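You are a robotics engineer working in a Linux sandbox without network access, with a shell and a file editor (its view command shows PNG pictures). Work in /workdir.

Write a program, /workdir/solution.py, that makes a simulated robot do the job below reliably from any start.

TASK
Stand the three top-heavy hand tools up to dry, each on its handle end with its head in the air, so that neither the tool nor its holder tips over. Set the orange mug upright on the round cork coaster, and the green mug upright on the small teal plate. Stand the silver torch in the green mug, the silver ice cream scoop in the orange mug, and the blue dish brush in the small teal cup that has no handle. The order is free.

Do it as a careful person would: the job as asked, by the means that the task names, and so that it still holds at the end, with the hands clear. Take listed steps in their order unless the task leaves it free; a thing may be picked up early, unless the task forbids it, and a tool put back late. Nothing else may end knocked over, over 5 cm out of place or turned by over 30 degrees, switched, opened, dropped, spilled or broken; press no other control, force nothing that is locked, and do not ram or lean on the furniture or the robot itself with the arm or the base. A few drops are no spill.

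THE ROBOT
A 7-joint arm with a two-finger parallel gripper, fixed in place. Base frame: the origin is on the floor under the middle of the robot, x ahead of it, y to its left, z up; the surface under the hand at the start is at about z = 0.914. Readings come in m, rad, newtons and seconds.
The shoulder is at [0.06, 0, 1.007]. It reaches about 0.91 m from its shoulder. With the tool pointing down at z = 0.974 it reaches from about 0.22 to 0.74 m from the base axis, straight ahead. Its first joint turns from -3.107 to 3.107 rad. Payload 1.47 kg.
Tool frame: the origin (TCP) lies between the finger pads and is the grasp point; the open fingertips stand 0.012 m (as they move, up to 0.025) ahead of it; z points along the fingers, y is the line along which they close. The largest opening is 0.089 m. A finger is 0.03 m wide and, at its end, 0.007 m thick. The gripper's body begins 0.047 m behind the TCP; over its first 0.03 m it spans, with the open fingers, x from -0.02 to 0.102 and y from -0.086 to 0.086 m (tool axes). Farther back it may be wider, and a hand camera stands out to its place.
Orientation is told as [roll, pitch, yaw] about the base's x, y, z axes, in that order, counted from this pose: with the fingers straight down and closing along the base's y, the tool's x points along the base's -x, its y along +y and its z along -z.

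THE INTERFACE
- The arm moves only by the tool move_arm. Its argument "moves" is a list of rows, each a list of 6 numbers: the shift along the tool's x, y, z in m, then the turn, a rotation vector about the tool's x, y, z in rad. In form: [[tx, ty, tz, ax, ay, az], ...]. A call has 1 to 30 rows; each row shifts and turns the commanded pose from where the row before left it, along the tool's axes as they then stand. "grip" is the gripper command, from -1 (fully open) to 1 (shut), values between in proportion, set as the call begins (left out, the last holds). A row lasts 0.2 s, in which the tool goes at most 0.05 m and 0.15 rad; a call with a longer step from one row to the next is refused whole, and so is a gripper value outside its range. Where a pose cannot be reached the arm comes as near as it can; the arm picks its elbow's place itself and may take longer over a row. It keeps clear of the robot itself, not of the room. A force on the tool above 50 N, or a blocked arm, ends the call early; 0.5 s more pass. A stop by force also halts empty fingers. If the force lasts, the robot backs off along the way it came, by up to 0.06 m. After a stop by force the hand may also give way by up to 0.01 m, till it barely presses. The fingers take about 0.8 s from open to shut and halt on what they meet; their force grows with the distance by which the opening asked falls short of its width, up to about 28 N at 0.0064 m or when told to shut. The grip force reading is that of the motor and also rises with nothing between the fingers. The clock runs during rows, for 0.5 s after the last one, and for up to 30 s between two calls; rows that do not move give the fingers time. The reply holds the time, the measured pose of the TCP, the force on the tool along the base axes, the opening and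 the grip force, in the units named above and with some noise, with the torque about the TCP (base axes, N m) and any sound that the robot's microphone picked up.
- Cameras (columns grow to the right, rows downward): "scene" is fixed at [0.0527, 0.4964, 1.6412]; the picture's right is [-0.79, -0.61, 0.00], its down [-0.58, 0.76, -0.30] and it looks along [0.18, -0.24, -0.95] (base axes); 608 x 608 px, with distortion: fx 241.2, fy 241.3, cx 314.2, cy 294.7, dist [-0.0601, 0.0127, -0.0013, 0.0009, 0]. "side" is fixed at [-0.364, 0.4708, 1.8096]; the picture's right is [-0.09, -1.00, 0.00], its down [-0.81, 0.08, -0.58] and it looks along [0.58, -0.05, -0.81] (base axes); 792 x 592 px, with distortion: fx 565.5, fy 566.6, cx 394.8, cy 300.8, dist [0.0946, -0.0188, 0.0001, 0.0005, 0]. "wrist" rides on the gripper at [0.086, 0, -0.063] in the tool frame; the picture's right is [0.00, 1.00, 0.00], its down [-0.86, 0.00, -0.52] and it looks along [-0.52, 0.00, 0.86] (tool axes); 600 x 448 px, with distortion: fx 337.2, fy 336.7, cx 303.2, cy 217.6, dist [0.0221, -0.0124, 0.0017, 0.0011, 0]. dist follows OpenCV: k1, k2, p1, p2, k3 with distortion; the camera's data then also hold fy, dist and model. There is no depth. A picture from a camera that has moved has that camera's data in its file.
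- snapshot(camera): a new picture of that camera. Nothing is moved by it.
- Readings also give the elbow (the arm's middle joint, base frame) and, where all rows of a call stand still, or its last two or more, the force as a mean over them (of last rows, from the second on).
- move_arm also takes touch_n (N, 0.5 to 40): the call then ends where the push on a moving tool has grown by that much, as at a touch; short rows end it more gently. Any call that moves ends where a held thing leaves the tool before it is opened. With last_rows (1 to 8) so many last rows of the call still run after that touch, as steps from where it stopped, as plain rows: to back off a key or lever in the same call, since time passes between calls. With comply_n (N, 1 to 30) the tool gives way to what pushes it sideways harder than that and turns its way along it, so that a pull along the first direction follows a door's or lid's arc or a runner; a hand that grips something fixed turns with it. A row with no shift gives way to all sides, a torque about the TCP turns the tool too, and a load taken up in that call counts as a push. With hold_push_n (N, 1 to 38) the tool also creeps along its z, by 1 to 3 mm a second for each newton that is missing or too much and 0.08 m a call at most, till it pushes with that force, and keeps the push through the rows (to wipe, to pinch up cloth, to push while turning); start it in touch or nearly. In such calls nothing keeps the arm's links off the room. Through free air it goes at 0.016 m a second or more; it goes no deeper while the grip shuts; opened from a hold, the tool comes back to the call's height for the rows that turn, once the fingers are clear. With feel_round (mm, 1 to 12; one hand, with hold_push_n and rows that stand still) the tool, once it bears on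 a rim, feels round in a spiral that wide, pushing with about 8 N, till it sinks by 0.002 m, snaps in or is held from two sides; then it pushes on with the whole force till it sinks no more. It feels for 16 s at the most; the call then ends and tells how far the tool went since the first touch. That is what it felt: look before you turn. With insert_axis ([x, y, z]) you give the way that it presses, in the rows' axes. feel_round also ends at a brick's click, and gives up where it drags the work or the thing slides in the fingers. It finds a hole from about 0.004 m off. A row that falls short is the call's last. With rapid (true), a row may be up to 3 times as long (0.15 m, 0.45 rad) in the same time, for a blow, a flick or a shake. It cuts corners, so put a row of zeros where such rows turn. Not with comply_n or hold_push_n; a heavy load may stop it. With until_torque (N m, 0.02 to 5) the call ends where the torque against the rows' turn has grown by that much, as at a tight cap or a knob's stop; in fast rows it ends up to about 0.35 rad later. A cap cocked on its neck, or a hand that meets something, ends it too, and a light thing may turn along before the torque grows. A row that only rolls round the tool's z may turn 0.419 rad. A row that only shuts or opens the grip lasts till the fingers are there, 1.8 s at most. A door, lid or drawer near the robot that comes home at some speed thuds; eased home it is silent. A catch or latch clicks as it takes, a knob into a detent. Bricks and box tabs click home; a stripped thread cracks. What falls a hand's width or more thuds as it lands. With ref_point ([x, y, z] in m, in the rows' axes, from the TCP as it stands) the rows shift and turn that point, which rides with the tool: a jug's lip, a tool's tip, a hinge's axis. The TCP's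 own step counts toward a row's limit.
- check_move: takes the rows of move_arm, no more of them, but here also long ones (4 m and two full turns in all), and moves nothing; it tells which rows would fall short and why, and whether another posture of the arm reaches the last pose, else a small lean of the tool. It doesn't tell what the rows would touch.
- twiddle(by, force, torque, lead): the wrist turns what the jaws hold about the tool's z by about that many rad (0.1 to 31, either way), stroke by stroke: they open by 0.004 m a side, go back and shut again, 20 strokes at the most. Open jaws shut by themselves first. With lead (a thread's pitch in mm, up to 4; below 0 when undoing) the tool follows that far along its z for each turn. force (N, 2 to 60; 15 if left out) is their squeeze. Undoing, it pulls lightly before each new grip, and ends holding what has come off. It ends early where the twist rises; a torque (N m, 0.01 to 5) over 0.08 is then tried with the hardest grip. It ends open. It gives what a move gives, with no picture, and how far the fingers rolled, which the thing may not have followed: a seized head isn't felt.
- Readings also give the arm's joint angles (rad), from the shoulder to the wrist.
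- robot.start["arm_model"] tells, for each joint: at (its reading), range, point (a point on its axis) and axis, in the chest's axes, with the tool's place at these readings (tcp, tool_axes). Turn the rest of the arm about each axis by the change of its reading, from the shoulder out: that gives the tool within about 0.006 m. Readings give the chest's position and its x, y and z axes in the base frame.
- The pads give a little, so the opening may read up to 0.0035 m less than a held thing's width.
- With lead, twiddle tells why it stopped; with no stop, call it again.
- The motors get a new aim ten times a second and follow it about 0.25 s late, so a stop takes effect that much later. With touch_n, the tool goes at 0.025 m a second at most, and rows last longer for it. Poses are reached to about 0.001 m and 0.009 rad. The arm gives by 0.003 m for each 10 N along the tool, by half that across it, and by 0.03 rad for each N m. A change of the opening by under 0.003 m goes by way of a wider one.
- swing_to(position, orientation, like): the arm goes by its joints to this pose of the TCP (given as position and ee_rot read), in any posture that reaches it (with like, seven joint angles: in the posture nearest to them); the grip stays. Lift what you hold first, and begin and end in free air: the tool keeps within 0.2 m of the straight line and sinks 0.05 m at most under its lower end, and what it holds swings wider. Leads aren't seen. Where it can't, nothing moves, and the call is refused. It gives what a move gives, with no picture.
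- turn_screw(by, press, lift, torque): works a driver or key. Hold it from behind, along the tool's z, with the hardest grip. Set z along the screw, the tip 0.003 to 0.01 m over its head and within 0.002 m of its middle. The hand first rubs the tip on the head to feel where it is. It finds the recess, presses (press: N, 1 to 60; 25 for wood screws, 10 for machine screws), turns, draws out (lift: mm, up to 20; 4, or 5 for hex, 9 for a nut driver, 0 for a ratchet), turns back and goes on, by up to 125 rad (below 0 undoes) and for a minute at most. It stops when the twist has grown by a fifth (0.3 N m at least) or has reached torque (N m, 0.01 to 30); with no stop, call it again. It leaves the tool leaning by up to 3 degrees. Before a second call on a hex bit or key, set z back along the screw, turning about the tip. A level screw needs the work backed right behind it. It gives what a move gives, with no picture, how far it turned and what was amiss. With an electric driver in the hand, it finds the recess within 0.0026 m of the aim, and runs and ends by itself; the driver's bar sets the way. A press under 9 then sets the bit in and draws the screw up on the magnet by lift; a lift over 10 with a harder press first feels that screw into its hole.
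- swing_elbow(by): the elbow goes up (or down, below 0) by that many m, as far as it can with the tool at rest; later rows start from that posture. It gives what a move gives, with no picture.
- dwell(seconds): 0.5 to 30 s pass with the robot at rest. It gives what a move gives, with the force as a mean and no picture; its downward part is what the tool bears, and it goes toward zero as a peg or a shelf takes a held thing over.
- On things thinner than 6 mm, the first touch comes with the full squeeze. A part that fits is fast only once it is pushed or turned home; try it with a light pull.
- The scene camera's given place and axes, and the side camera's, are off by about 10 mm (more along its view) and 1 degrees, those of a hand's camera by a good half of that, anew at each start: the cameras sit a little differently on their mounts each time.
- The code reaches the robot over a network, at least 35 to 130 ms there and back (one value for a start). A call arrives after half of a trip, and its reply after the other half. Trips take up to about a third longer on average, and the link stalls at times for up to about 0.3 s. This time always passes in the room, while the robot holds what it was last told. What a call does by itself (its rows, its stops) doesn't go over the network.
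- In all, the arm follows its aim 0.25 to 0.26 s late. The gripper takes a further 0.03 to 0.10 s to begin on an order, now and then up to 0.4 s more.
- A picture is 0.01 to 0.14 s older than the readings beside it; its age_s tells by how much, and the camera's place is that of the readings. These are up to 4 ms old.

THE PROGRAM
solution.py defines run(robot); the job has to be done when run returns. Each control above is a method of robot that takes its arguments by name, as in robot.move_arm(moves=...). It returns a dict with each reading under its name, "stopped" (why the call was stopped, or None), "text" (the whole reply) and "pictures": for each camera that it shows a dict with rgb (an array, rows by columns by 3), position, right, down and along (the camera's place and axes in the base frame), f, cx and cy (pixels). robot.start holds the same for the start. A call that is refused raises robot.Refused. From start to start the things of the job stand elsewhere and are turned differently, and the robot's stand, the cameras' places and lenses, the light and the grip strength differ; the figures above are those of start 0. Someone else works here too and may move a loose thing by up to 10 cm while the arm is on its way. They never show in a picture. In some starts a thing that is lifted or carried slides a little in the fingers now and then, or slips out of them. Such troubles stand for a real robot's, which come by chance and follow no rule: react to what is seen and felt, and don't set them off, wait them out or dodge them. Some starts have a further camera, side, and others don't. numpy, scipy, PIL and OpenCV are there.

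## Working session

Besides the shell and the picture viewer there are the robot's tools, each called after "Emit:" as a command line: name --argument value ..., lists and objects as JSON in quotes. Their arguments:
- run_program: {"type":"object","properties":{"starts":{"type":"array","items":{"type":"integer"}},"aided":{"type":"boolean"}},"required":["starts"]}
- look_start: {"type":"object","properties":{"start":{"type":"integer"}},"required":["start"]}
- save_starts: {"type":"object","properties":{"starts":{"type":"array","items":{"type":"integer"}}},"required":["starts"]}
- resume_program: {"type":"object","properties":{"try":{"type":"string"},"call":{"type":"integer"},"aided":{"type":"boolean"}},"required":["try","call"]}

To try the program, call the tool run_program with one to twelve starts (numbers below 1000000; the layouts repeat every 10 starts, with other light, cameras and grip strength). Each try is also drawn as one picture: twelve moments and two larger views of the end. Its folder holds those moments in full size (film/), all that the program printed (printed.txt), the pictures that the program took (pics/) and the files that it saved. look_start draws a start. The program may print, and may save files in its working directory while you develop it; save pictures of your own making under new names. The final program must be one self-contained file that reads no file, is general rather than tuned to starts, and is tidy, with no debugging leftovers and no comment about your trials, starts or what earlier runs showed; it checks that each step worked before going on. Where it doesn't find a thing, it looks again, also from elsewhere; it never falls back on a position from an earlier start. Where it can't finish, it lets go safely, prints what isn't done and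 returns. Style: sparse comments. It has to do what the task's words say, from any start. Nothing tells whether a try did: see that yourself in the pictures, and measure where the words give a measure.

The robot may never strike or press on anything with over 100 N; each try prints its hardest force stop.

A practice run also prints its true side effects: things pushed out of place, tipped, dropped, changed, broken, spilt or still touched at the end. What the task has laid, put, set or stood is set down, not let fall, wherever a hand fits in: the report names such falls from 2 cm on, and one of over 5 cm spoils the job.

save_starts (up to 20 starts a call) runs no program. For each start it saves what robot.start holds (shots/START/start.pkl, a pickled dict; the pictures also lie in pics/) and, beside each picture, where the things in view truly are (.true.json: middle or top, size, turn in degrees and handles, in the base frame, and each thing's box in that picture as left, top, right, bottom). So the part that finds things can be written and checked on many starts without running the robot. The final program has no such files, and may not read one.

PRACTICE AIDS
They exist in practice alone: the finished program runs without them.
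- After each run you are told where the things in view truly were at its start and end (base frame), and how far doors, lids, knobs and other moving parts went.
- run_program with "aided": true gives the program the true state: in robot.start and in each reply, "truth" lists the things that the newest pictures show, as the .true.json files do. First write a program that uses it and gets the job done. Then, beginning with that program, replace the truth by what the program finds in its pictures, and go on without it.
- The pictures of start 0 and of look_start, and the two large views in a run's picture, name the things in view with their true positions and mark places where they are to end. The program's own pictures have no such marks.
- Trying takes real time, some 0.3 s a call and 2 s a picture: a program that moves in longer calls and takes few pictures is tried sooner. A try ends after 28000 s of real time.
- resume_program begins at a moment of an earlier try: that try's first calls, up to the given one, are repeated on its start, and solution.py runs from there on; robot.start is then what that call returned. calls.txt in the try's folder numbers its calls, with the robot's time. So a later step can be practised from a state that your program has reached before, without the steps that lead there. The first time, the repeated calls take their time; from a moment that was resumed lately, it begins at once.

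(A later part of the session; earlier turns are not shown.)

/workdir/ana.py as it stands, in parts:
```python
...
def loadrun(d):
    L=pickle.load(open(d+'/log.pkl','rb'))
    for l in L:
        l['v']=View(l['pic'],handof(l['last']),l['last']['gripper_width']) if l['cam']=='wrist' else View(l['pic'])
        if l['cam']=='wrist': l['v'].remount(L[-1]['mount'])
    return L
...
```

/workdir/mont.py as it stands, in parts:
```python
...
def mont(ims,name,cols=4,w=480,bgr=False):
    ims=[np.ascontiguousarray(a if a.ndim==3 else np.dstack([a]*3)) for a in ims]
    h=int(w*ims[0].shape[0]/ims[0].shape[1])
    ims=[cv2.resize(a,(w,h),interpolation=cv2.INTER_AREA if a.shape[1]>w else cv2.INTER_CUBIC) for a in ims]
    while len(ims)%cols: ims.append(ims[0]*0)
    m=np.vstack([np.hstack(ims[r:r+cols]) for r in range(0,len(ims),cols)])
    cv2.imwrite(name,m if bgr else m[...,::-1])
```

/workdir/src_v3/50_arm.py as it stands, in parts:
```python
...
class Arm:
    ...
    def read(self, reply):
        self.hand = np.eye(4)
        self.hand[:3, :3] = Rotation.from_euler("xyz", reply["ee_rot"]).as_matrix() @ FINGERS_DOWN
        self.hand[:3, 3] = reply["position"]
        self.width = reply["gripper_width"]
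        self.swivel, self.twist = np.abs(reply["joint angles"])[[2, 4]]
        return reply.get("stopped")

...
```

Emit:
run_program --starts '[100,101,102,103,104,105,106,107,108,109]'

```text
start 100: the program ran to its end; ended at 394 s after 178 calls; force stops 0; side effects: none; picture: runs/019_start100/film.png
truly, at the start (base frame, m): mug middle [0.502, 0.313, 0.962], turned -113.0 degrees; cork coaster middle [0.286, 0.632, 0.917], turned -132.0 degrees; mug middle [0.563, 0.617, 0.962], turned 105.0 degrees; side plate middle [0.014, 0.713, 0.926], turned -44.0 degrees; torch middle [0.168, 0.451, 0.936], turned -45.0 degrees; mug top [0.568, 0.599, 0.92], turned 105.0 degrees; dish brush middle [0.363, 0.201, 0.928], turned -123.0 degrees; brush cup top [0.68, 0.29, 0.918], turned -20.0 degrees; ice cream scoop middle [0.083, 0.569, 0.927], turned -140.0 degrees; mug top [0.51, 0.33, 0.92], turned -113.0 degrees
truly, at the end (base frame, m): mug middle [0.289, 0.613, 0.968], turned -79.0 degrees; cork coaster middle [0.286, 0.631, 0.917], turned -132.0 degrees; mug middle [-0.001, 0.729, 0.967], turned 137.0 degrees; side plate middle [0.014, 0.713, 0.926], turned -44.0 degrees; torch middle [0.007, 0.732, 1.009], turned 93.0 degrees; mug top [0.013, 0.717, 0.925], turned 137.0 degrees; dish brush middle [0.703, 0.297, 0.995], turned 16.0 degrees; brush cup top [0.68, 0.29, 0.918], turned -21.0 degrees; ice cream scoop middle [0.278, 0.656, 1.009], turned 104.0 degrees; mug top [0.285, 0.631, 0.927], turned -79.0 degrees; brush cup middle [0.68, 0.29, 0.952], turned -21.0 degrees; hand soap pump middle [0.9, 0.424, 1.092], slid to -0.0 (shut 0.0, open 0.013); hand soap bottle middle [0.901, 0.428, 0.992], turned -20.0 degrees
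truly, parts that move: hand soap pump slides from 0 (shut) to 13 (open) mm: -0 at the start, -0 to -0 on the way, -0 at the end; milk frother on button slides from 0 (shut) to 2 (open) mm: -0 at the start, -0 to -0 on the way, -0 at the end; frother whisk turns from 0 (shut) to 360 (open) degrees: -0 at the start, -0 to -0 on the way, -0 at the end; clean or dirty sign turns from 0 (shut) to 180 (open) degrees: 0 at the start, 0 to 0 on the way, 0 at the end; pod drawer slides from 0 (shut) to 220 (open) mm: 0 at the start, 0 to 0 on the way, 0 at the end; coffee maker lid turns from 0 (shut) to 62 (open) degrees: -0 at the start, -0 to -0 on the way, -0 at the end; coffee maker brew button slides from 0 (shut) to 2 (open) mm: -0 at the start, -0 to -0 on the way, -0 at the end; cup size dial turns from 0 (shut) to 120 (open) degrees: 0 at the start, 0 to 0 on the way, 0 at the end
Trouble: the dish brush slipped out
Trouble: the dish brush needs another hold

start 101: the program ran to its end; ended at 366 s after 155 calls; force stops 0; side effects: none; picture: runs/019_start101/film.png
truly, at the start (base frame, m): mug middle [0.317, 0.397, 0.962], turned 154.0 degrees; cork coaster middle [0.296, 0.581, 0.917], turned 144.0 degrees; mug middle [0.581, 0.467, 0.962], turned 60.0 degrees; side plate middle [0.092, 0.714, 0.926], turned -45.0 degrees; torch middle [0.12, 0.445, 0.936], turned -45.0 degrees; dish brush middle [0.47, 0.423, 0.928], turned 138.0 degrees; brush cup top [0.675, 0.295, 0.918], turned -154.0 degrees; ice cream scoop middle [0.098, 0.532, 0.927], turned -45.0 degrees; mug top [0.334, 0.389, 0.92], turned 154.0 degrees; brush cup middle [0.675, 0.295, 0.952], turned -154.0 degrees
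truly, at the end (base frame, m): mug middle [0.28, 0.584, 0.968], turned 161.0 degrees; cork coaster middle [0.296, 0.58, 0.917], turned 144.0 degrees; mug middle [0.087, 0.729, 0.967], turned 109.0 degrees; side plate middle [0.092, 0.714, 0.926], turned -45.0 degrees; torch middle [0.094, 0.727, 1.009], turned 89.0 degrees; mug top [0.093, 0.712, 0.925], turned 109.0 degrees; dish brush middle [0.696, 0.306, 0.996], turned 27.0 degrees; brush cup top [0.676, 0.295, 0.918], turned -154.0 degrees; ice cream scoop middle [0.309, 0.6, 1.007], turned 69.0 degrees; mug top [0.298, 0.578, 0.927], turned 161.0 degrees; brush cup middle [0.676, 0.295, 0.952], turned -154.0 degrees; hand soap pump middle [0.852, 0.418, 1.092], slid to -0.0 (shut 0.0, open 0.013); hand soap bottle middle [0.853, 0.422, 0.992], turned -20.0 degrees
truly, parts that move: hand soap pump slides from 0 (shut) to 13 (open) mm: -0 at the start, -0 to -0 on the way, -0 at the end; milk frother on button slides from 0 (shut) to 2 (open) mm: -0 at the start, -0 to -0 on the way, -0 at the end; frother whisk turns from 0 (shut) to 360 (open) degrees: -0 at the start, -0 to -0 on the way, -0 at the end; cup size dial turns from 0 (shut) to 120 (open) degrees: 0 at the start, 0 to 0 on the way, 0 at the end; coffee maker brew button slides from 0 (shut) to 2 (open) mm: -0 at the start, -0 to -0 on the way, -0 at the end; faucet spout turns from -35 (shut) to 75 (open) degrees: 0 at the start, 0 to 0 on the way, 0 at the end
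Trouble: the dish brush slipped out

start 102: the program ran to its end; ended at 348 s after 144 calls; force stops 0; side effects: none; picture: runs/019_start102/film.png
truly, at the start (base frame, m): mug middle [0.545, 0.073, 0.962], turned -52.0 degrees; cork coaster middle [0.525, 0.224, 0.917], turned -95.0 degrees; mug middle [0.716, 0.093, 0.962], turned 0.0 degrees; side plate middle [0.458, 0.566, 0.926], turned 149.0 degrees; torch middle [0.363, 0.2, 0.936], turned -90.0 degrees; mug top [0.697, 0.093, 0.92], turned 0.0 degrees; dish brush middle [0.387, -0.133, 0.928], turned 77.0 degrees; brush cup top [0.658, -0.264, 0.918], turned 63.0 degrees; ice cream scoop middle [0.451, 0.331, 0.927], turned -175.0 degrees
truly, at the end (base frame, m): mug middle [0.542, 0.212, 0.968], turned -34.0 degrees; cork coaster middle [0.525, 0.224, 0.917], turned -94.0 degrees; mug middle [0.471, 0.575, 0.967], turned 47.0 degrees; side plate middle [0.458, 0.566, 0.926], turned 149.0 degrees; torch middle [0.467, 0.574, 1.009], turned 54.0 degrees; mug top [0.458, 0.561, 0.925], turned 47.0 degrees; dish brush middle [0.678, -0.274, 0.997], turned -23.0 degrees; brush cup top [0.658, -0.264, 0.918], turned 63.0 degrees; ice cream scoop middle [0.55, 0.23, 1.007], turned 25.0 degrees; mug top [0.526, 0.222, 0.927], turned -34.0 degrees; brush cup middle [0.658, -0.264, 0.952], turned 63.0 degrees; hand soap pump middle [0.861, -0.337, 1.092], slid to -0.0 (shut 0.0, open 0.013); hand soap bottle middle [0.865, -0.335, 0.992], turned -65.0 degrees
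truly, parts that move: milk frother on button slides from 0 (shut) to 2 (open) mm: -0 at the start, -0 to -0 on the way, -0 at the end; hand soap pump slides from 0 (shut) to 13 (open) mm: -0 at the start, -0 to -0 on the way, -0 at the end; frother whisk turns from 0 (shut) to 360 (open) degrees: -0 at the start, -0 to -0 on the way, -0 at the end; clean or dirty sign turns from 0 (shut) to 180 (open) degrees: 0 at the start, 0 to 0 on the way, 0 at the end; pod drawer slides from 0 (shut) to 220 (open) mm: 0 at the start, 0 to 0 on the way, 0 at the end; cup size dial turns from 0 (shut) to 120 (open) degrees: 0 at the start, 0 to 0 on the way, 0 at the end; left tip-out tray turns from 0 (shut) to 40 (open) degrees: -0 at the start, -0 to -0 on the way, -0 at the end; faucet spout turns from -35 (shut) to 75 (open) degrees: 0 at the start, 0 to 0 on the way, 0 at the end

start 103: the program ran to its end; ended at 337 s after 146 calls; force stops 0; side effects: none; picture: runs/019_start103/film.png
truly, at the start (base frame, m): mug middle [0.339, 0.383, 0.962], turned -134.0 degrees; cork coaster middle [0.305, 0.533, 0.917], turned -39.0 degrees; mug middle [0.587, 0.587, 0.962], turned -171.0 degrees; side plate middle [0.148, 0.658, 0.926], turned -45.0 degrees; torch middle [0.235, 0.252, 0.936], turned -41.0 degrees; mug top [0.605, 0.59, 0.92], turned -171.0 degrees; dish brush middle [0.515, 0.1, 0.928], turned 159.0 degrees; brush cup top [0.61, 0.216, 0.918], turned -24.0 degrees; ice cream scoop middle [0.154, 0.475, 0.927], turned -45.0 degrees; mug top [0.351, 0.397, 0.92], turned -134.0 degrees
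truly, at the end (base frame, m): mug middle [0.294, 0.518, 0.968], turned -138.0 degrees; cork coaster middle [0.305, 0.533, 0.917], turned -39.0 degrees; mug middle [0.134, 0.644, 0.967], turned -131.0 degrees; side plate middle [0.148, 0.658, 0.926], turned -45.0 degrees; torch middle [0.147, 0.673, 1.009], turned 83.0 degrees; mug top [0.146, 0.658, 0.925], turned -131.0 degrees; dish brush middle [0.633, 0.221, 0.996], turned 17.0 degrees; brush cup top [0.611, 0.216, 0.918], turned -24.0 degrees; ice cream scoop middle [0.319, 0.552, 1.007], turned 66.0 degrees; mug top [0.308, 0.531, 0.927], turned -138.0 degrees; brush cup middle [0.611, 0.216, 0.952], turned -24.0 degrees; hand soap pump middle [0.908, 0.363, 1.092], slid to -0.0 (shut 0.0, open 0.013)
truly, parts that move: hand soap pump slides from 0 (shut) to 13 (open) mm: -0 at the start, -0 to -0 on the way, -0 at the end; clean or dirty sign turns from 0 (shut) to 180 (open) degrees: 0 at the start, 0 to 0 on the way, 0 at the end; milk frother on button slides from 0 (shut) to 2 (open) mm: -0 at the start, -0 to -0 on the way, -0 at the end; left tip-out tray turns from 0 (shut) to 40 (open) degrees: -0 at the start, -0 to -0 on the way, -0 at the end

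start 104: the program ran to its end; ended at 322 s after 144 calls; force stops 0; side effects: none; picture: runs/019_start104/film.png
truly, at the start (base frame, m): mug middle [0.395, 0.41, 0.962], turned 179.0 degrees; cork coaster middle [0.316, 0.551, 0.917], turned 112.0 degrees; mug middle [0.493, 0.587, 0.962], turned -178.0 degrees; side plate middle [0.061, 0.737, 0.926], turned -32.0 degrees; torch middle [0.085, 0.397, 0.936], turned 163.0 degrees; dish brush middle [0.223, 0.242, 0.928], turned 120.0 degrees; brush cup top [0.563, 0.393, 0.918], turned -48.0 degrees; ice cream scoop middle [0.139, 0.49, 0.927], turned -45.0 degrees; mug top [0.413, 0.41, 0.92], turned 179.0 degrees; brush cup middle [0.563, 0.393, 0.952], turned -48.0 degrees
truly, at the end (base frame, m): mug middle [0.297, 0.543, 0.968], turned -163.0 degrees; cork coaster middle [0.316, 0.551, 0.917], turned 111.0 degrees; mug middle [0.046, 0.724, 0.967], turned -145.0 degrees; side plate middle [0.061, 0.737, 0.926], turned -32.0 degrees; torch middle [0.061, 0.751, 1.009], turned 90.0 degrees; mug top [0.062, 0.735, 0.925], turned -145.0 degrees; dish brush middle [0.582, 0.404, 0.997], turned 39.0 degrees; brush cup top [0.563, 0.393, 0.918], turned -48.0 degrees; ice cream scoop middle [0.323, 0.572, 1.007], turned 67.0 degrees; mug top [0.315, 0.548, 0.927], turned -163.0 degrees; brush cup middle [0.563, 0.393, 0.952], turned -48.0 degrees; hand soap pump middle [0.894, 0.377, 1.092], slid to -0.0 (shut 0.0, open 0.013)
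truly, parts that move: hand soap pump slides from 0 (shut) to 13 (open) mm: -0 at the start, -0 to -0 on the way, -0 at the end; milk frother on button slides from 0 (shut) to 2 (open) mm: -0 at the start, -0 to -0 on the way, -0 at the end; frother whisk turns from 0 (shut) to 360 (open) degrees: -0 at the start, -0 to -0 on the way, -0 at the end; pod drawer slides from 0 (shut) to 220 (open) mm: 0 at the start, 0 to 0 on the way, 0 at the end; clean or dirty sign turns from 0 (shut) to 180 (open) degrees: 0 at the start, 0 to 0 on the way, 0 at the end; coffee maker brew button slides from 0 (shut) to 2 (open) mm: -0 at the start, -0 to -0 on the way, -0 at the end; cup size dial turns from 0 (shut) to 120 (open) degrees: 0 at the start, 0 to 0 on the way, 0 at the end

start 105: the program ran to its end; ended at 373 s after 170 calls; force stops 0; side effects: none; picture: runs/019_start105/film.png
truly, at the start (base frame, m): mug middle [0.356, 0.446, 0.962], turned 112.0 degrees; cork coaster middle [0.399, 0.668, 0.917], turned -39.0 degrees; mug middle [0.521, 0.39, 0.962], turned -46.0 degrees; side plate middle [0.127, 0.706, 0.926], turned -45.0 degrees; torch middle [0.155, 0.438, 0.936], turned -45.0 degrees; dish brush middle [0.439, 0.235, 0.928], turned 44.0 degrees; brush cup top [0.577, 0.229, 0.918], turned -26.0 degrees; ice cream scoop middle [0.132, 0.524, 0.927], turned -45.0 degrees; mug top [0.363, 0.429, 0.92], turned 112.0 degrees
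truly, at the end (base frame, m): mug middle [0.388, 0.682, 0.968], turned 121.0 degrees; cork coaster middle [0.399, 0.667, 0.917], turned -39.0 degrees; mug middle [0.146, 0.706, 0.967], turned 0.0 degrees; side plate middle [0.127, 0.706, 0.926], turned -45.0 degrees; torch middle [0.126, 0.719, 1.007], turned 87.0 degrees; mug top [0.128, 0.706, 0.925], turned 0.0 degrees; dish brush middle [0.6, 0.234, 0.997], turned 19.0 degrees; brush cup top [0.578, 0.23, 0.918], turned -26.0 degrees; ice cream scoop middle [0.41, 0.687, 1.007], turned 65.0 degrees; mug top [0.398, 0.666, 0.927], turned 121.0 degrees; brush cup middle [0.578, 0.23, 0.952], turned -26.0 degrees
truly, parts that move: hand soap pump slides from 0 (shut) to 13 (open) mm: -0 at the start, -0 to -0 on the way, -0 at the end; milk frother on button slides from 0 (shut) to 2 (open) mm: -0 at the start, -0 to -0 on the way, -0 at the end; frother whisk turns from 0 (shut) to 360 (open) degrees: -0 at the start, -0 to -0 on the way, -0 at the end; pod drawer slides from 0 (shut) to 220 (open) mm: 0 at the start, 0 to 0 on the way, 0 at the end; dishwasher door turns from 0 (shut) to 88 (open) degrees: 0 at the start, 0 to 0 on the way, 0 at the end; cup size dial turns from 0 (shut) to 120 (open) degrees: 0 at the start, 0 to 0 on the way, 0 at the end
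Trouble: the dish brush slipped out
Trouble: the dish brush slipped out

start 106: the program ran to its end; ended at 309 s after 136 calls; force stops 0; side effects: none; picture: runs/019_start106/film.png
truly, at the start (base frame, m): mug middle [0.39, 0.371, 0.962], turned 100.0 degrees; cork coaster middle [0.347, 0.575, 0.917], turned -134.0 degrees; mug middle [0.608, 0.474, 0.962], turned 158.0 degrees; side plate middle [0.106, 0.699, 0.926], turned -45.0 degrees; torch middle [0.126, 0.367, 0.936], turned 124.0 degrees; mug top [0.625, 0.467, 0.92], turned 158.0 degrees; dish brush middle [0.472, 0.195, 0.928], turned -71.0 degrees; brush cup top [0.505, 0.545, 0.918], turned -46.0 degrees; ice cream scoop middle [0.112, 0.517, 0.927], turned -45.0 degrees; brush cup middle [0.505, 0.545, 0.952], turned -46.0 degrees; stacking cup middle [0.5, 0.749, 1.202], turned -97.0 degrees; stacking cup middle [0.501, 0.748, 1.14], turned -94.0 degrees
truly, at the end (base frame, m): mug middle [0.341, 0.593, 0.968], turned 113.0 degrees; cork coaster middle [0.347, 0.575, 0.917], turned -134.0 degrees; mug middle [0.089, 0.692, 0.967], turned -157.0 degrees; side plate middle [0.106, 0.699, 0.926], turned -45.0 degrees; torch middle [0.108, 0.712, 1.007], turned 86.0 degrees; mug top [0.106, 0.699, 0.925], turned -157.0 degrees; dish brush middle [0.52, 0.561, 0.997], turned 52.0 degrees; brush cup top [0.505, 0.545, 0.918], turned -46.0 degrees; ice cream scoop middle [0.361, 0.598, 1.007], turned 64.0 degrees; mug top [0.349, 0.576, 0.927], turned 113.0 degrees; brush cup middle [0.505, 0.545, 0.952], turned -46.0 degrees; stacking cup middle [0.5, 0.749, 1.202], turned -97.0 degrees; stacking cup middle [0.501, 0.748, 1.14], turned -94.0 degrees; stacking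 cup middle [0.5, 0.749, 1.079], turned -97.0 degrees; stacking cup middle [0.499, 0.749, 1.018], turned -101.0 degrees; cup rack middle [0.502, 0.764, 1.078], turned -95.0 degrees
truly, parts that move: hand soap pump slides from 0 (shut) to 13 (open) mm: -0 at the start, -0 to -0 on the way, -0 at the end; clean or dirty sign turns from 0 (shut) to 180 (open) degrees: 0 at the start, 0 to 0 on the way, 0 at the end; pod drawer slides from 0 (shut) to 220 (open) mm: 0 at the start, 0 to 0 on the way, 0 at the end; left tip-out tray turns from 0 (shut) to 40 (open) degrees: -0 at the start, -0 to -0 on the way, -0 at the end; milk frother on button slides from 0 (shut) to 2 (open) mm: -0 at the start, -0 to -0 on the way, -0 at the end; frother whisk turns from 0 (shut) to 360 (open) degrees: -0 at the start, -0 to -0 on the way, -0 at the end; cup size dial turns from 0 (shut) to 120 (open) degrees: 0 at the start, 0 to 0 on the way, 0 at the end; coffee maker brew button slides from 0 (shut) to 2 (open) mm: -0 at the start, -0 to -0 on the way, -0 at the end

start 107: the program ran to its end; ended at 310 s after 136 calls; force stops 0; side effects: none; picture: runs/019_start107/film.png
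truly, at the start (base frame, m): mug middle [0.34, 0.43, 0.962], turned -31.0 degrees; cork coaster middle [0.255, 0.552, 0.917], turned 19.0 degrees; mug middle [0.612, 0.42, 0.962], turned 173.0 degrees; side plate middle [0.069, 0.677, 0.926], turned 25.0 degrees; torch middle [0.112, 0.397, 0.936], turned 43.0 degrees; mug top [0.631, 0.417, 0.92], turned 173.0 degrees; dish brush middle [0.35, 0.213, 0.928], turned 58.0 degrees; brush cup top [0.523, 0.244, 0.918], turned -41.0 degrees; ice cream scoop middle [-0.007, 0.488, 0.927], turned -46.0 degrees; mug top [0.324, 0.44, 0.92], turned -31.0 degrees; brush cup middle [0.523, 0.244, 0.952], turned -41.0 degrees
truly, at the end (base frame, m): mug middle [0.27, 0.544, 0.968], turned -20.0 degrees; cork coaster middle [0.255, 0.551, 0.917], turned 19.0 degrees; mug middle [0.056, 0.659, 0.967], turned -132.0 degrees; side plate middle [0.069, 0.677, 0.926], turned 25.0 degrees; torch middle [0.066, 0.689, 1.009], turned 86.0 degrees; mug top [0.069, 0.673, 0.925], turned -132.0 degrees; dish brush middle [0.542, 0.256, 0.996], turned 31.0 degrees; brush cup top [0.523, 0.244, 0.918], turned -41.0 degrees; ice cream scoop middle [0.261, 0.573, 1.008], turned 70.0 degrees; mug top [0.253, 0.55, 0.927], turned -20.0 degrees; brush cup middle [0.523, 0.244, 0.952], turned -41.0 degrees
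truly, parts that move: hand soap pump slides from 0 (shut) to 13 (open) mm: -0 at the start, -0 to -0 on the way, -0 at the end; clean or dirty sign turns from 0 (shut) to 180 (open) degrees: 0 at the start, 0 to 0 on the way, 0 at the end; milk frother on button slides from 0 (shut) to 2 (open) mm: -0 at the start, -0 to -0 on the way, -0 at the end

start 108: the program ran to its end; ended at 439 s after 221 calls; force stops 0; side effects: mug tipped; picture: runs/019_start108/film.png
truly, at the start (base frame, m): mug middle [0.466, 0.395, 0.962], turned -57.0 degrees; cork coaster middle [0.409, 0.547, 0.917], turned 167.0 degrees; mug middle [0.662, 0.496, 0.962], turned -56.0 degrees; side plate middle [-0.006, 0.655, 0.926], turned 130.0 degrees; torch middle [0.153, 0.376, 0.936], turned -21.0 degrees; mug top [0.652, 0.512, 0.92], turned -56.0 degrees; dish brush middle [0.482, 0.117, 0.928], turned -4.0 degrees; brush cup top [0.356, 0.34, 0.918], turned 98.0 degrees; ice cream scoop middle [0.141, 0.568, 0.927], turned 34.0 degrees; mug top [0.456, 0.411, 0.92], turned -57.0 degrees; brush cup middle [0.356, 0.34, 0.952], turned 98.0 degrees
truly, at the end (base frame, m): mug middle [0.421, 0.534, 0.968], turned -46.0 degrees; cork coaster middle [0.409, 0.547, 0.917], turned 167.0 degrees; mug middle [0.061, 0.667, 0.961], turned -24.0 degrees; side plate middle [-0.005, 0.663, 0.926], turned 121.0 degrees; torch middle [0.153, 0.376, 0.936], turned -21.0 degrees; mug top [0.026, 0.639, 0.957], turned -24.0 degrees; dish brush middle [0.369, 0.358, 0.997], turned 50.0 degrees; brush cup top [0.356, 0.34, 0.918], turned 98.0 degrees; ice cream scoop middle [0.43, 0.558, 1.007], turned 23.0 degrees; mug top [0.408, 0.547, 0.927], turned -46.0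 degrees; brush cup middle [0.356, 0.34, 0.952], turned 98.0 degrees
truly, parts that move: coffee maker brew button slides from 0 (shut) to 2 (open) mm: -0 at the start, -0 to -0 on the way, -0 at the end; milk frother on button slides from 0 (shut) to 2 (open) mm: -0 at the start, -0 to -0 on the way, -0 at the end; pod drawer slides from 0 (shut) to 220 (open) mm: 0 at the start, 0 to 0 on the way, 0 at the end; coffee maker power button slides from 0 (shut) to 2 (open) mm: -0 at the start, -0 to -0 on the way, -0 at the end; hand soap pump slides from 0 (shut) to 13 (open) mm: -0 at the start, -0 to -0 on the way, -0 at the end; frother whisk turns from 0 (shut) to 360 (open) degrees: -0 at the start, -0 to -0 on the way, -0 at the end
Trouble: the green mug does not go down to its place
While making the hand free: the green mug slipped out
Trouble: the green mug is not to be seen
Trouble: the fingers missed the dish brush
Trouble: the dish brush slipped out
Trouble: the ice cream scoop slipped out
While making the hand free: stopped in row 2: the held thing left the tool; the commanded pose is now the measured one
Trouble: the green mug is not to be seen
Trouble: the green mug is not to be seen
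Not done: the green mug is not at its place, the teal plate.
Not done: the torch is not at its place, the green mug.

start 109: the program ran to its end; ended at 378 s after 167 calls; force stops 0; side effects: none; picture: runs/019_start109/film.png
truly, at the start (base frame, m): mug middle [0.557, 0.101, 0.962], turned 74.0 degrees; cork coaster middle [0.684, 0.048, 0.917], turned 106.0 degrees; mug middle [0.85, -0.046, 0.962], turned -6.0 degrees; side plate middle [0.474, 0.548, 0.926], turned -82.0 degrees; torch middle [0.4, 0.236, 0.936], turned -90.0 degrees; mug top [0.831, -0.044, 0.92], turned -6.0 degrees; dish brush middle [0.411, -0.078, 0.928], turned -169.0 degrees; brush cup top [0.586, -0.264, 0.918], turned -134.0 degrees; ice cream scoop middle [0.445, 0.312, 0.927], turned -90.0 degrees; mug top [0.552, 0.083, 0.92], turned 74.0 degrees
truly, at the end (base frame, m): mug middle [0.693, 0.065, 0.968], turned 67.0 degrees; cork coaster middle [0.684, 0.048, 0.917], turned 106.0 degrees; mug middle [0.488, 0.572, 0.967], turned 66.0 degrees; side plate middle [0.474, 0.548, 0.926], turned -82.0 degrees; torch middle [0.489, 0.569, 1.009], turned 51.0 degrees; mug top [0.481, 0.555, 0.925], turned 66.0 degrees; dish brush middle [0.605, -0.275, 0.996], turned -28.0 degrees; brush cup top [0.586, -0.264, 0.918], turned -134.0 degrees; ice cream scoop middle [0.704, 0.064, 1.007], turned 41.0 degrees; mug top [0.686, 0.048, 0.927], turned 67.0 degrees; brush cup middle [0.586, -0.264, 0.952], turned -134.0 degrees; hand soap pump middle [0.898, -0.301, 1.092], slid to -0.0 (shut 0.0, open 0.013)
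truly, parts that move: coffee maker brew button slides from 0 (shut) to 2 (open) mm: -0 at the start, -0 to -0 on the way, -0 at the end; cup size dial turns from 0 (shut) to 120 (open) degrees: 0 at the start, 0 to 0 on the way, 0 at the end; hand soap pump slides from 0 (shut) to 13 (open) mm: -0 at the start, -0 to -0 on the way, -0 at the end; pod drawer slides from 0 (shut) to 220 (open) mm: 0 at the start, 0 to 0 on the way, 0 at the end; coffee maker power button slides from 0 (shut) to 2 (open) mm: -0 at the start, -0 to -0 on the way, -0 at the end; left tip-out tray turns from 0 (shut) to 40 (open) degrees: -0 at the start, -0 to -0 on the way, -0 at the end; coffee maker lid turns from 0 (shut) to 62 (open) degrees: -0 at the start, -0 to -0 on the way, -0 at the end
Trouble: the dish brush slipped out
```

```bash
cd /workdir; grep -v route runs/019_start108/log.txt | cut -c1-260 | sed 's/ el .* J \[[^]]*\]//; s/cpu[0-9.]* move_//' | sed -n 26,100p
```

```text
18 62.6 cpu30.3 swing transfer>find>seek>travel 0 {} [0.5416, 0.2181, 1.2289] w 0.0002 F [-0.7, 0.5, 0.3] !! out of reach, approached as far as the arm can: row 1
19 65.6  transfer>find>seek>travel 12 {} [0.533, 0.4102, 1.1677] w 0.0002 F [0.5, 0.6, 0.0]
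20 pic 7 transfer>find>seek
   spot green mug 0.93 [0.651 0.512 0.914] [-57.  -0.   0.]
21 67.2  transfer>pick>approach>hover 1 {'grip': 0.19} [0.533, 0.41, 1.1677] w 0.0362 F [-0.4, 0.0, 0.2]
22 69.8  transfer>pick>approach>hover>travel 10 {} [0.6252, 0.5365, 1.0716] w 0.0362 F [0.7, -0.1, 0.7]
23 pic 8 transfer>pick>approach
   spot green mug 0.80 [0.651 0.512 0.914] [-57.  -0.   0.]
24 73.7  transfer>pick 4 {'touch_n': 4} [0.6251, 0.5374, 1.0007] w 0.0362 F [-0.1, -0.2, -0.8]
25 74.8  transfer>pick 1 {'grip': 1.0} [0.6257, 0.5373, 1.001] w 0.0128 F [1.6, -0.8, 0.3]
26 76.3  transfer>pick 4 {} [0.6248, 0.5376, 1.0363] w 0.0049 F [-0.2, 0.3, -0.4]
27 pic 9 transfer>pick
28 83.4  transfer>deliver>seek>travel 30 {} [0.0764, 0.5353, 1.0809] w 0.0049 F [0.2, 0.7, -3.2]
29 84.4  transfer>deliver>seek>travel 2 {} [0.0766, 0.5351, 1.0813] w 0.0049 F [0.4, 0.0, -3.7]
30 pic 10 transfer>deliver>seek
   spot teal plate 0.70 [-0.006  0.653  0.914] [0. 0. 0.]
31 89.2  transfer>deliver>travel 11 {} [-0.0394, 0.6464, 1.0402] w 0.0049 F [0.2, 0.2, -2.7]
32 90.3  transfer>deliver>set_down 2 {} [-0.0395, 0.6475, 1.0408] w 0.0049 F [0.0, 0.6, -3.6]
33 91.7  transfer>deliver>set_down 3 {'touch_n': 2.5} [-0.0406, 0.6472, 1.0326] w 0.0045 F [-0.1, 0.5, -3.2] STOP stopped in row 1: the force on the tool changed by as much as was asked; the commande
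34 92.7  transfer>deliver>set_down 2 {} [-0.039, 0.6474, 1.0409] w 0.0048 F [-0.2, 0.0, -3.4]
35 95.7  transfer>deliver>seek>travel 11 {} [0.0759, 0.5341, 1.0821] w 0.0041 F [0.7, 0.9, -2.6]
36 pic 11 transfer>deliver>seek
   spot teal plate 0.64 [-0.006  0.652  0.914] [0. 0. 0.]
37 100.9  transfer>deliver>travel 12 {} [-0.0397, 0.6463, 1.04] w 0.0041 F [-0.1, 0.5, -3.1]
38 101.8  transfer>deliver>set_down 2 {} [-0.0396, 0.6459, 1.0413] w 0.0041 F [-0.3, -0.3, -2.9]
39 103.0  transfer>deliver>set_down 3 {'touch_n': 2.5} [-0.04, 0.6468, 1.037] w 0.0041 F [-0.4, -0.4, -3.1] STOP stopped in row 1: the force on the tool changed by as much as was asked; the commanded
40 104.0  transfer>deliver>set_down 2 {} [-0.0396, 0.6464, 1.0416] w 0.0041 F [0.1, 0.5, -3.3]
41 106.8  transfer>deliver>seek>travel 10 {} [0.0757, 0.5341, 1.0811] w 0.0041 F [-0.4, 0.6, -3.5]
42 pic 12 transfer>deliver>seek
   spot teal plate 0.66 [-0.006  0.652  0.914] [0. 0. 0.]
43 111.7  transfer>deliver>travel 10 {} [-0.0384, 0.6454, 1.0417] w 0.0041 F [0.5, 0.4, -1.3]
44 112.6  transfer>deliver>set_down 2 {} [-0.04, 0.6468, 1.0414] w 0.0041 F [0.1, -0.4, -1.0]
45 113.7  transfer>deliver>set_down 3 {'touch_n': 2.5} [-0.0401, 0.6466, 1.0403] w 0.0041 F [0.4, 0.3, -2.7] STOP stopped in row 1: the force on the tool changed by as much as was asked; the commande
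46 114.6  transfer>deliver>set_down 2 {} [-0.0395, 0.6463, 1.0415] w 0.0041 F [0.6, 1.0, -2.0]
TROUBLE the green mug does not go down to its place transfer>deliver
47 115.5 cpu0.0 swing recover>park>travel 0 {} [-0.0395, 0.6464, 1.0418] w 0.0041 F [0.2, -0.1, -2.5] !! out of reach, approached as far as the arm can: row 1
48 118.2  recover>park>travel 30 {} [0.0995, 0.6918, 1.0542] w 0.0 F [1.6, 0.7, -1.2] STOP stopped in row 10: the held thing left the tool; the commanded pose is now the measured on
TROUBLE the green mug slipped out recover>park>travel>check_hold
49 119.1  recover 2 {} [0.0965, 0.6919, 1.075] w 0.0 F [0.0, -0.3, 0.1]
50 pic 13 recover
51 121.9  find>seek>travel 10 {} [0.1203, 0.5621, 1.1836] w 0.0 F [-0.7, 0.5, -0.7]
52 pic 14 find>seek
   NOT SEEN green mug 0.18
53 126.0  find>seek>travel 9 {} [0.0001, 0.5609, 1.1832] w 0.0 F [0.1, 0.2, 0.4]
54 pic 15 find>seek
   NOT SEEN green mug 0.21
55 130.2  find>seek>travel 13 {} [0.2369, 0.5363, 1.1837] w 0.0 F [-0.1, 0.0, -0.1]
56 pic 16 find>seek
   NOT SEEN green mug 0.29
57 134.2  find>seek>travel 11 {} [0.1074, 0.4441, 1.1826] w 0.0 F [0.4, 0.1, 0.1]
58 pic 17 find>seek
   spot teal plate 0.77 [-0.004  0.661  0.914] [0. 0. 0.]
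   NOT SEEN green mug 0.20
59 137.1  find 1 {'grip': 1.0} [0.1074, 0.4442, 1.1827] w 0.0 F [-0.3, -0.6, -0.2]
60 143.4  find>tour>visit>travel 28 {} [0.4188, -0.0143, 1.2296] w 0.0 F [-0.5, -0.2, -1.0]
61 pic 18 find>tour>visit
62 146.2  find>tour>visit>travel 11 {} [0.3747, 0.175, 1.2296] w 0.0 F [-0.2, -1.3, 0.6]
63 pic 19 find>tour>visit
64 150.1  find>tour>visit>travel 16 {} [0.2201, 0.3224, 1.2305] w 0.0 F [-0.1, -0.3, -0.2]
65 pic 20 find>tour>visit
66 153.2  find>tour>visit>travel 12 {} [0.0281, 0.3584, 1.2304] w 0.0 F [0.0, -1.1, 0.1]
67 pic 21 find>tour>visit
68 155.9  find>tour>visit>travel 10 {} [0.0382, 0.5299, 1.2295] w 0.0 F [-0.2, 0.7, 0.1]
69 pic 22 find>tour>visit
70 156.8 cpu0.0 swing find>tour>visit>travel 0 {} [0.0382, 0.5298, 1.2294] w 0.0 F [-0.1, -0.3, -1.1] !! out of reach, approached as far as the arm can: row 1
71 160.4  find>tour>visit>travel 15 {} [0.3188, 0.463, 1.2298] w 0.0 F [0.1, 0.1, -0.6]
72 pic 23 find>tour>visit
73 164.3  find>tour>visit>travel 16 {} [0.5351, 0.235, 1.2296] w 0.0 F [0.9, -0.8, 0.3]
74 pic 24 find>tour>visit
   NOT SEEN green mug 0.26
TROUBLE the green mug is not to be seen find
75 pic 25 recover
76 169.5  transfer>find>seek>travel 12 {} [0.3934, 0.347, 1.1998] w 0.0 F [-0.1, 0.2, 0.4]
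77 pic 26 transfer>find>seek
   spot orange mug 0.97 [0.455 0.411 0.914] [-54.  -0.   0.]
```

```bash
cd /workdir; for d in runs/019_*; do echo $d; grep -B4 "slipped out" $d/log.txt | cut -c1-260 | sed 's/ el .* J \[[^]]*\]//; s/cpu[0-9.]* move_//' | grep -v "^--"; done
```

```text
runs/019_start100
   in_hand 0.66 still 0.66 foot moved 0.1 mm 0.1 deg
   spot teal cup 0.78 [0.681 0.289 0.914] [0. 0. 0.]
   route 9.5 sway 0 h 9 9 9 9 9 9
93 224.4  transfer>deliver>travel 12 {} [0.6718, 0.318, 1.1459] w 0.0 F [1.1, -1.7, -0.8] STOP stopped in row 10: the held thing left the tool; the commanded pose is now the measured on !! heard: th
TROUBLE the dish brush slipped out transfer>deliver>travel>check_hold
runs/019_start101
67 pic 24 transfer>pick
   in_hand 0.68 still 0.68 foot moved 0.2 mm 0.5 deg
   route 3.4 sway 0 h 3 3 3 3 2 2 2 4 5 7 9
68 173.9  transfer>deliver>seek>travel 30 {} [0.4767, 0.3629, 1.0345] w 0.0 F [0.3, 0.0, 1.5] STOP stopped in row 27: the held thing left the tool; the commanded pose is now the measured on
TROUBLE the dish brush slipped out transfer>deliver>seek>travel>check_hold
runs/019_start102
runs/019_start103
runs/019_start104
runs/019_start105
63 pic 22 transfer>pick
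   in_hand 0.68 still 0.68 foot moved 0.2 mm 0.2 deg
   route 5.7 sway 0 h 4 4 3 4 4 5 7 9
64 157.6  transfer>deliver>seek>travel 25 {} [0.3943, 0.238, 1.1482] w 0.0 F [1.1, 0.3, -0.2] STOP stopped in row 25: the held thing left the tool; the commanded pose is now the measured on
TROUBLE the dish brush slipped out transfer>deliver>seek>travel>check_hold
77 pic 28 transfer>pick
   in_hand 0.69 still 0.69 foot moved 0.4 mm 0.7 deg
   route 3.7 sway 0 h 4 4 4 4 5 5 7 9
78 182.8  transfer>deliver>seek>travel 25 {} [0.4522, 0.2977, 1.0508] w 0.0 F [1.0, 0.7, 0.8] STOP stopped in row 14: the held thing left the tool; the commanded pose is now the measured on
TROUBLE the dish brush slipped out transfer>deliver>seek>travel>check_hold
runs/019_start106
runs/019_start107
runs/019_start108
TROUBLE the green mug does not go down to its place transfer>deliver
47 115.5 cpu0.0 swing recover>park>travel 0 {} [-0.0395, 0.6464, 1.0418] w 0.0041 F [0.2, -0.1, -2.5] !! out of reach, approached as far as the arm can: row 1
   route 9.1 sway 0 h 4 5 5 3 3 3 3 3 3
48 118.2  recover>park>travel 30 {} [0.0995, 0.6918, 1.0542] w 0.0 F [1.6, 0.7, -1.2] STOP stopped in row 10: the held thing left the tool; the commanded pose is now the measured on
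TROUBLE the green mug slipped out recover>park>travel>check_hold
113 pic 38 transfer>pick
   in_hand 0.65 still 0.65 foot moved 0.3 mm 0.1 deg
   route 8.0 sway 0 h 3 3 3 2 2 2 5 9
114 240.2  transfer>deliver>seek>travel 26 {} [0.3747, 0.2036, 1.1096] w 0.0001 F [0.8, 1.0, -0.4] STOP stopped in row 23: the held thing left the tool; the commanded pose is now the measured on
TROUBLE the dish brush slipped out transfer>deliver>seek>travel>check_hold
146 304.4  transfer>pick 1 {'grip': 1.0} [0.1613, 0.5823, 0.9445] w 0.0186 F [0.1, 0.2, 0.0]
147 pic 51 transfer>pick
   in_hand 0.63 still 0.63 foot moved 2.8 mm 2.6 deg
148 306.6  transfer>pick 4 {} [0.1609, 0.5829, 0.9802] w 0.0001 F [0.1, 0.4, 0.1]
TROUBLE the ice cream scoop slipped out transfer>pick>check_hold
runs/019_start109
72 pic 26 transfer>pick
   in_hand 0.66 still 0.66 foot moved 0.2 mm 0.2 deg
   route 6.2 sway 0 h 3 3 3 3 3 3 2 2 2 4 5 6 7 8 9
73 170.1  transfer>deliver>seek>travel 30 {} [0.3881, -0.0941, 0.9797] w 0.0001 F [-0.3, -0.1, 0.6] STOP stopped in row 16: the held thing left the tool; the commanded pose is now the measured on
TROUBLE the dish brush slipped out transfer>deliver>seek>travel>check_hold
```

```bash
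cd /workdir; for d in runs/0*; do [ -f $d/log.txt ] && python - "$d" <<'E'
import sys,re
d=sys.argv[1]; L=open(d+'/log.txt').read().splitlines(); out=[]
for i,l in enumerate(L):
    if 'slipped out' in l and l.startswith('TROUBLE') and not any('DROP' in x for x in L[i-3:i]):
        out.append(l.split('the ')[1].split(' slipped')[0].split()[-1 if 'mug' not in l else 0]+('@lift' if 'pick>' in l else ''))
print(d[5:],*out,end=' | ')
E
done; echo
```

```text
004_start0 | 005_start1 | 006_start2 | 006_start3 | 006_start4 | 006_start5 | 007_start10 | 007_start11 | 007_start12 | 007_start13 | 007_start6 | 007_start7 | 007_start8 | 007_start9 | 009_start20 | 009_start21 | 010_start12 | 010_start22 | 010_start23 | 010_start24 | 010_start25 | 010_start26 brush | 010_start27 | 010_start28 | 010_start29 | 010_start7 | 011_start29 | 012_start29 | 013_start31 | 013_start33 | 013_start34 | 013_start36 brush | 013_start38 brush | 013_start39 | 014_start40 | 014_start41 green | 014_start42 torch@lift torch@lift | 014_start43 | 014_start44 green | 014_start45 | 014_start46 | 014_start47 scoop | 015_start50 | 015_start51 | 015_start52 | 015_start53 green | 015_start55 | 015_start56 | 015_start58 | 015_start59 | 016_start61 green | 016_start62 | 016_start65 | 016_start66 | 016_start68 | 016_start69 | 017_start70 | 017_start71 brush brush | 017_start73 | 017_start74 brush | 017_start77 | 017_start78 brush scoop@lift | 018_start81 brush brush brush | 018_start82 | 018_start84 brush scoop | 018_start87 | 019_start100 brush | 019_start101 brush | 019_start102 | 019_start103 | 019_start104 | 019_start105 brush brush | 019_start106 | 019_start107 | 019_start108 green brush scoop@lift | 019_start109 brush | 
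```

```bash
cd /workdir; python - <<'E'
from ana import *
L=loadrun('runs/019_start108')
mont([L[i]['v'].rgb for i in (8,9,10,11,12,13,14,16,17)],'v/a.png',3,600)
E
```

```text
(no output)
```

View /workdir/v/a.png

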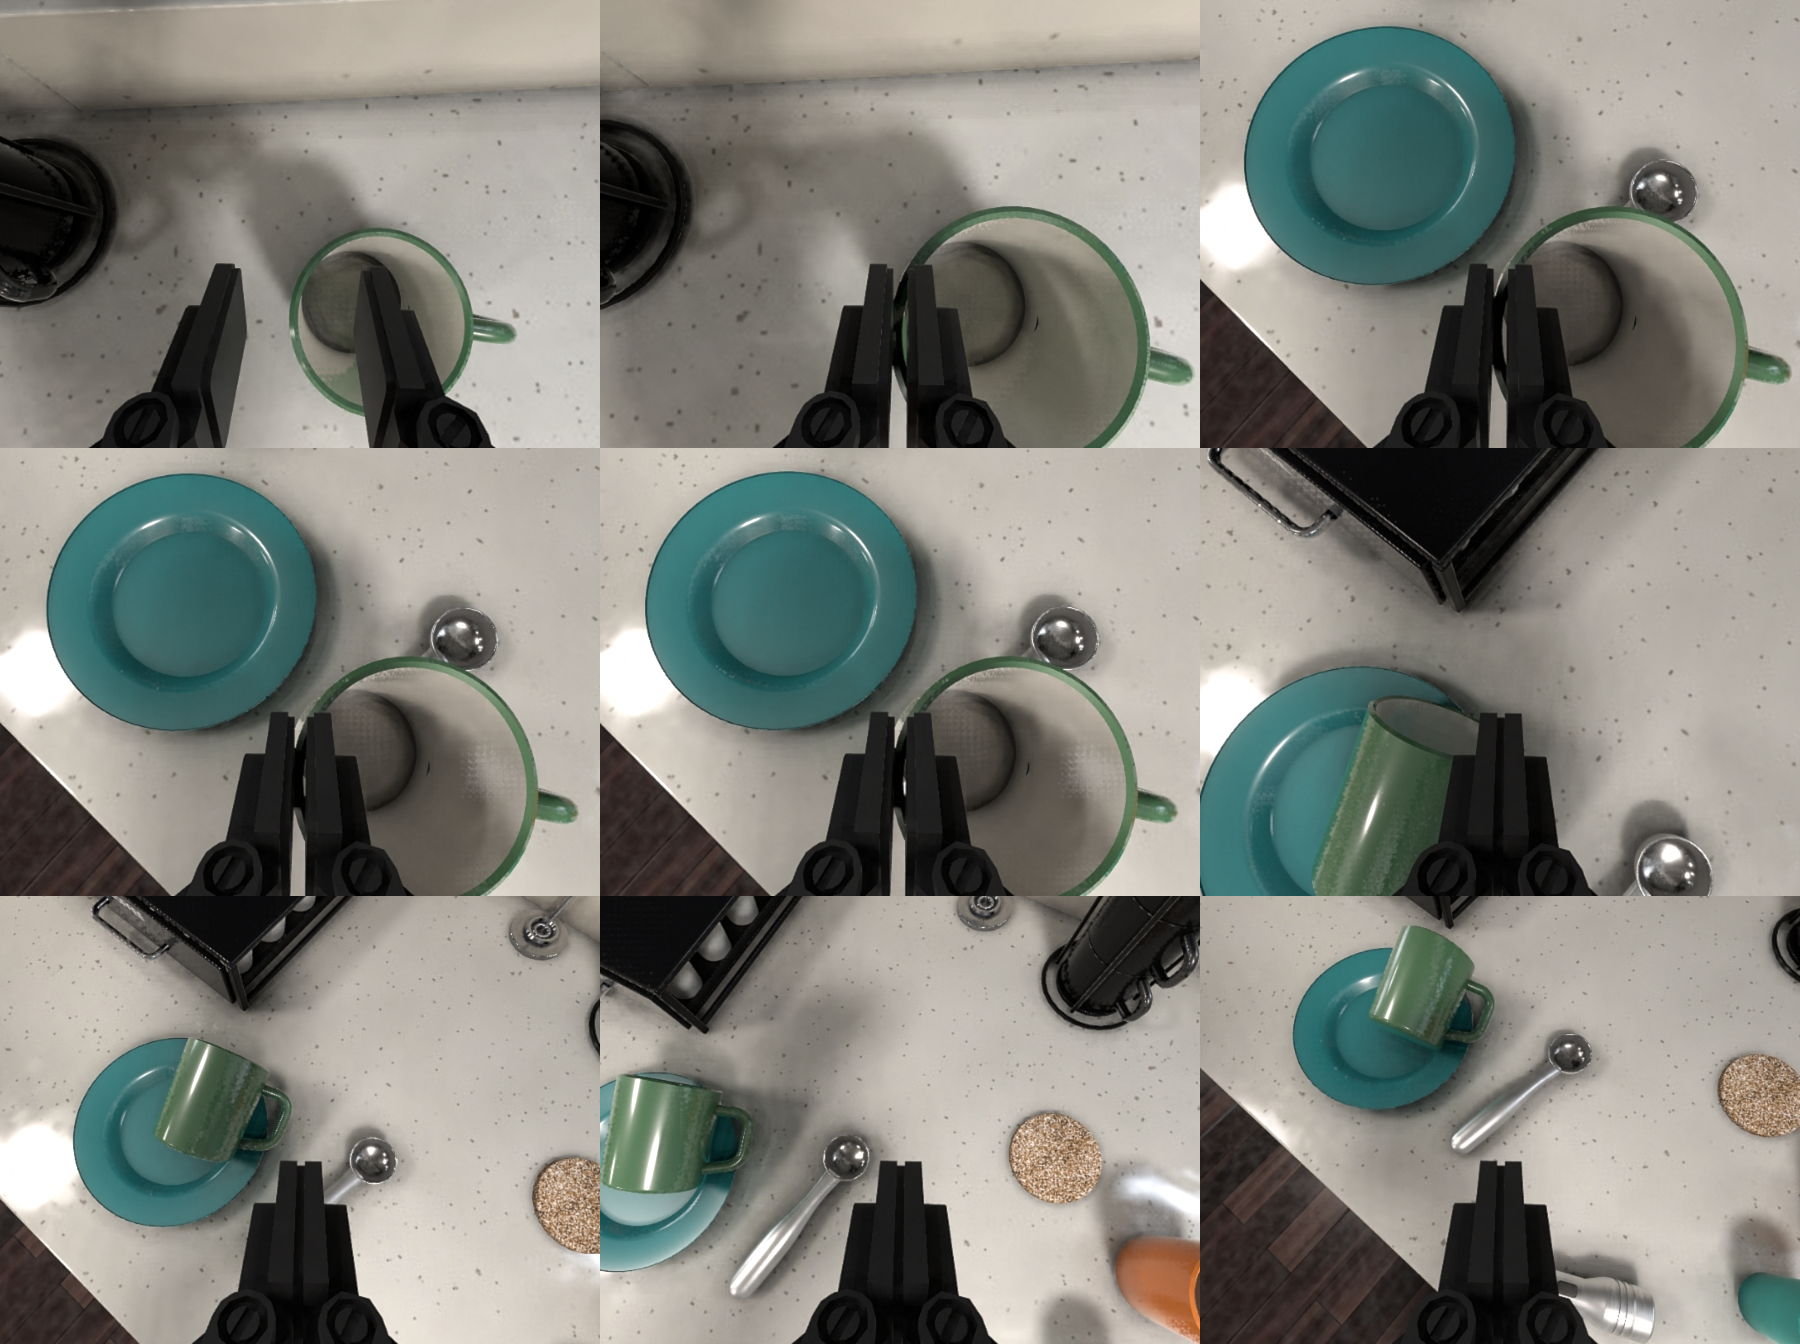

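```bash
cd /workdir; cat > t28.py <<'E'
import sys,re,glob
for d in sorted(glob.glob('runs/01[3-9]*')+glob.glob('runs/02*')):
    try: L=open(d+'/log.txt').read().splitlines()
    except: continue
    last=None
    for i,l in enumerate(L):
        if 'spot' in l: last=l
        if "transfer>pick 1 {'grip': 1.0}" in l:
            w=float(re.search(r' w (\S+)',l)[1]); z=re.search(r'\[([^\]]*)\] w',l)[1].split(',')[2]
            sp=[x for x in L[i-6:i] if 'spot' in x][-1]
            if 'brush' not in sp: continue
            res='?'
            for j in range(i,len(L)):
                if 'DROP' in L[j]: res='inj'; break
                if 'slipped' in L[j]: res='SLIP'; break
                if 'missed' in L[j]: res='miss'; break
                if 'NOTE touch' in L[j]: res='ok'; break
            t0=float(l.split()[1]); t1=[float(x.split()[1]) for x in L[i:j] if ' cpu' in x][-1]
            print(d[5:],w,z,sp.split(']')[1].strip(' [').split()[1:],res,round(t0),round(t1-t0))
E
python t28.py | column -c 200
```

```text
bash: column: command not found
```

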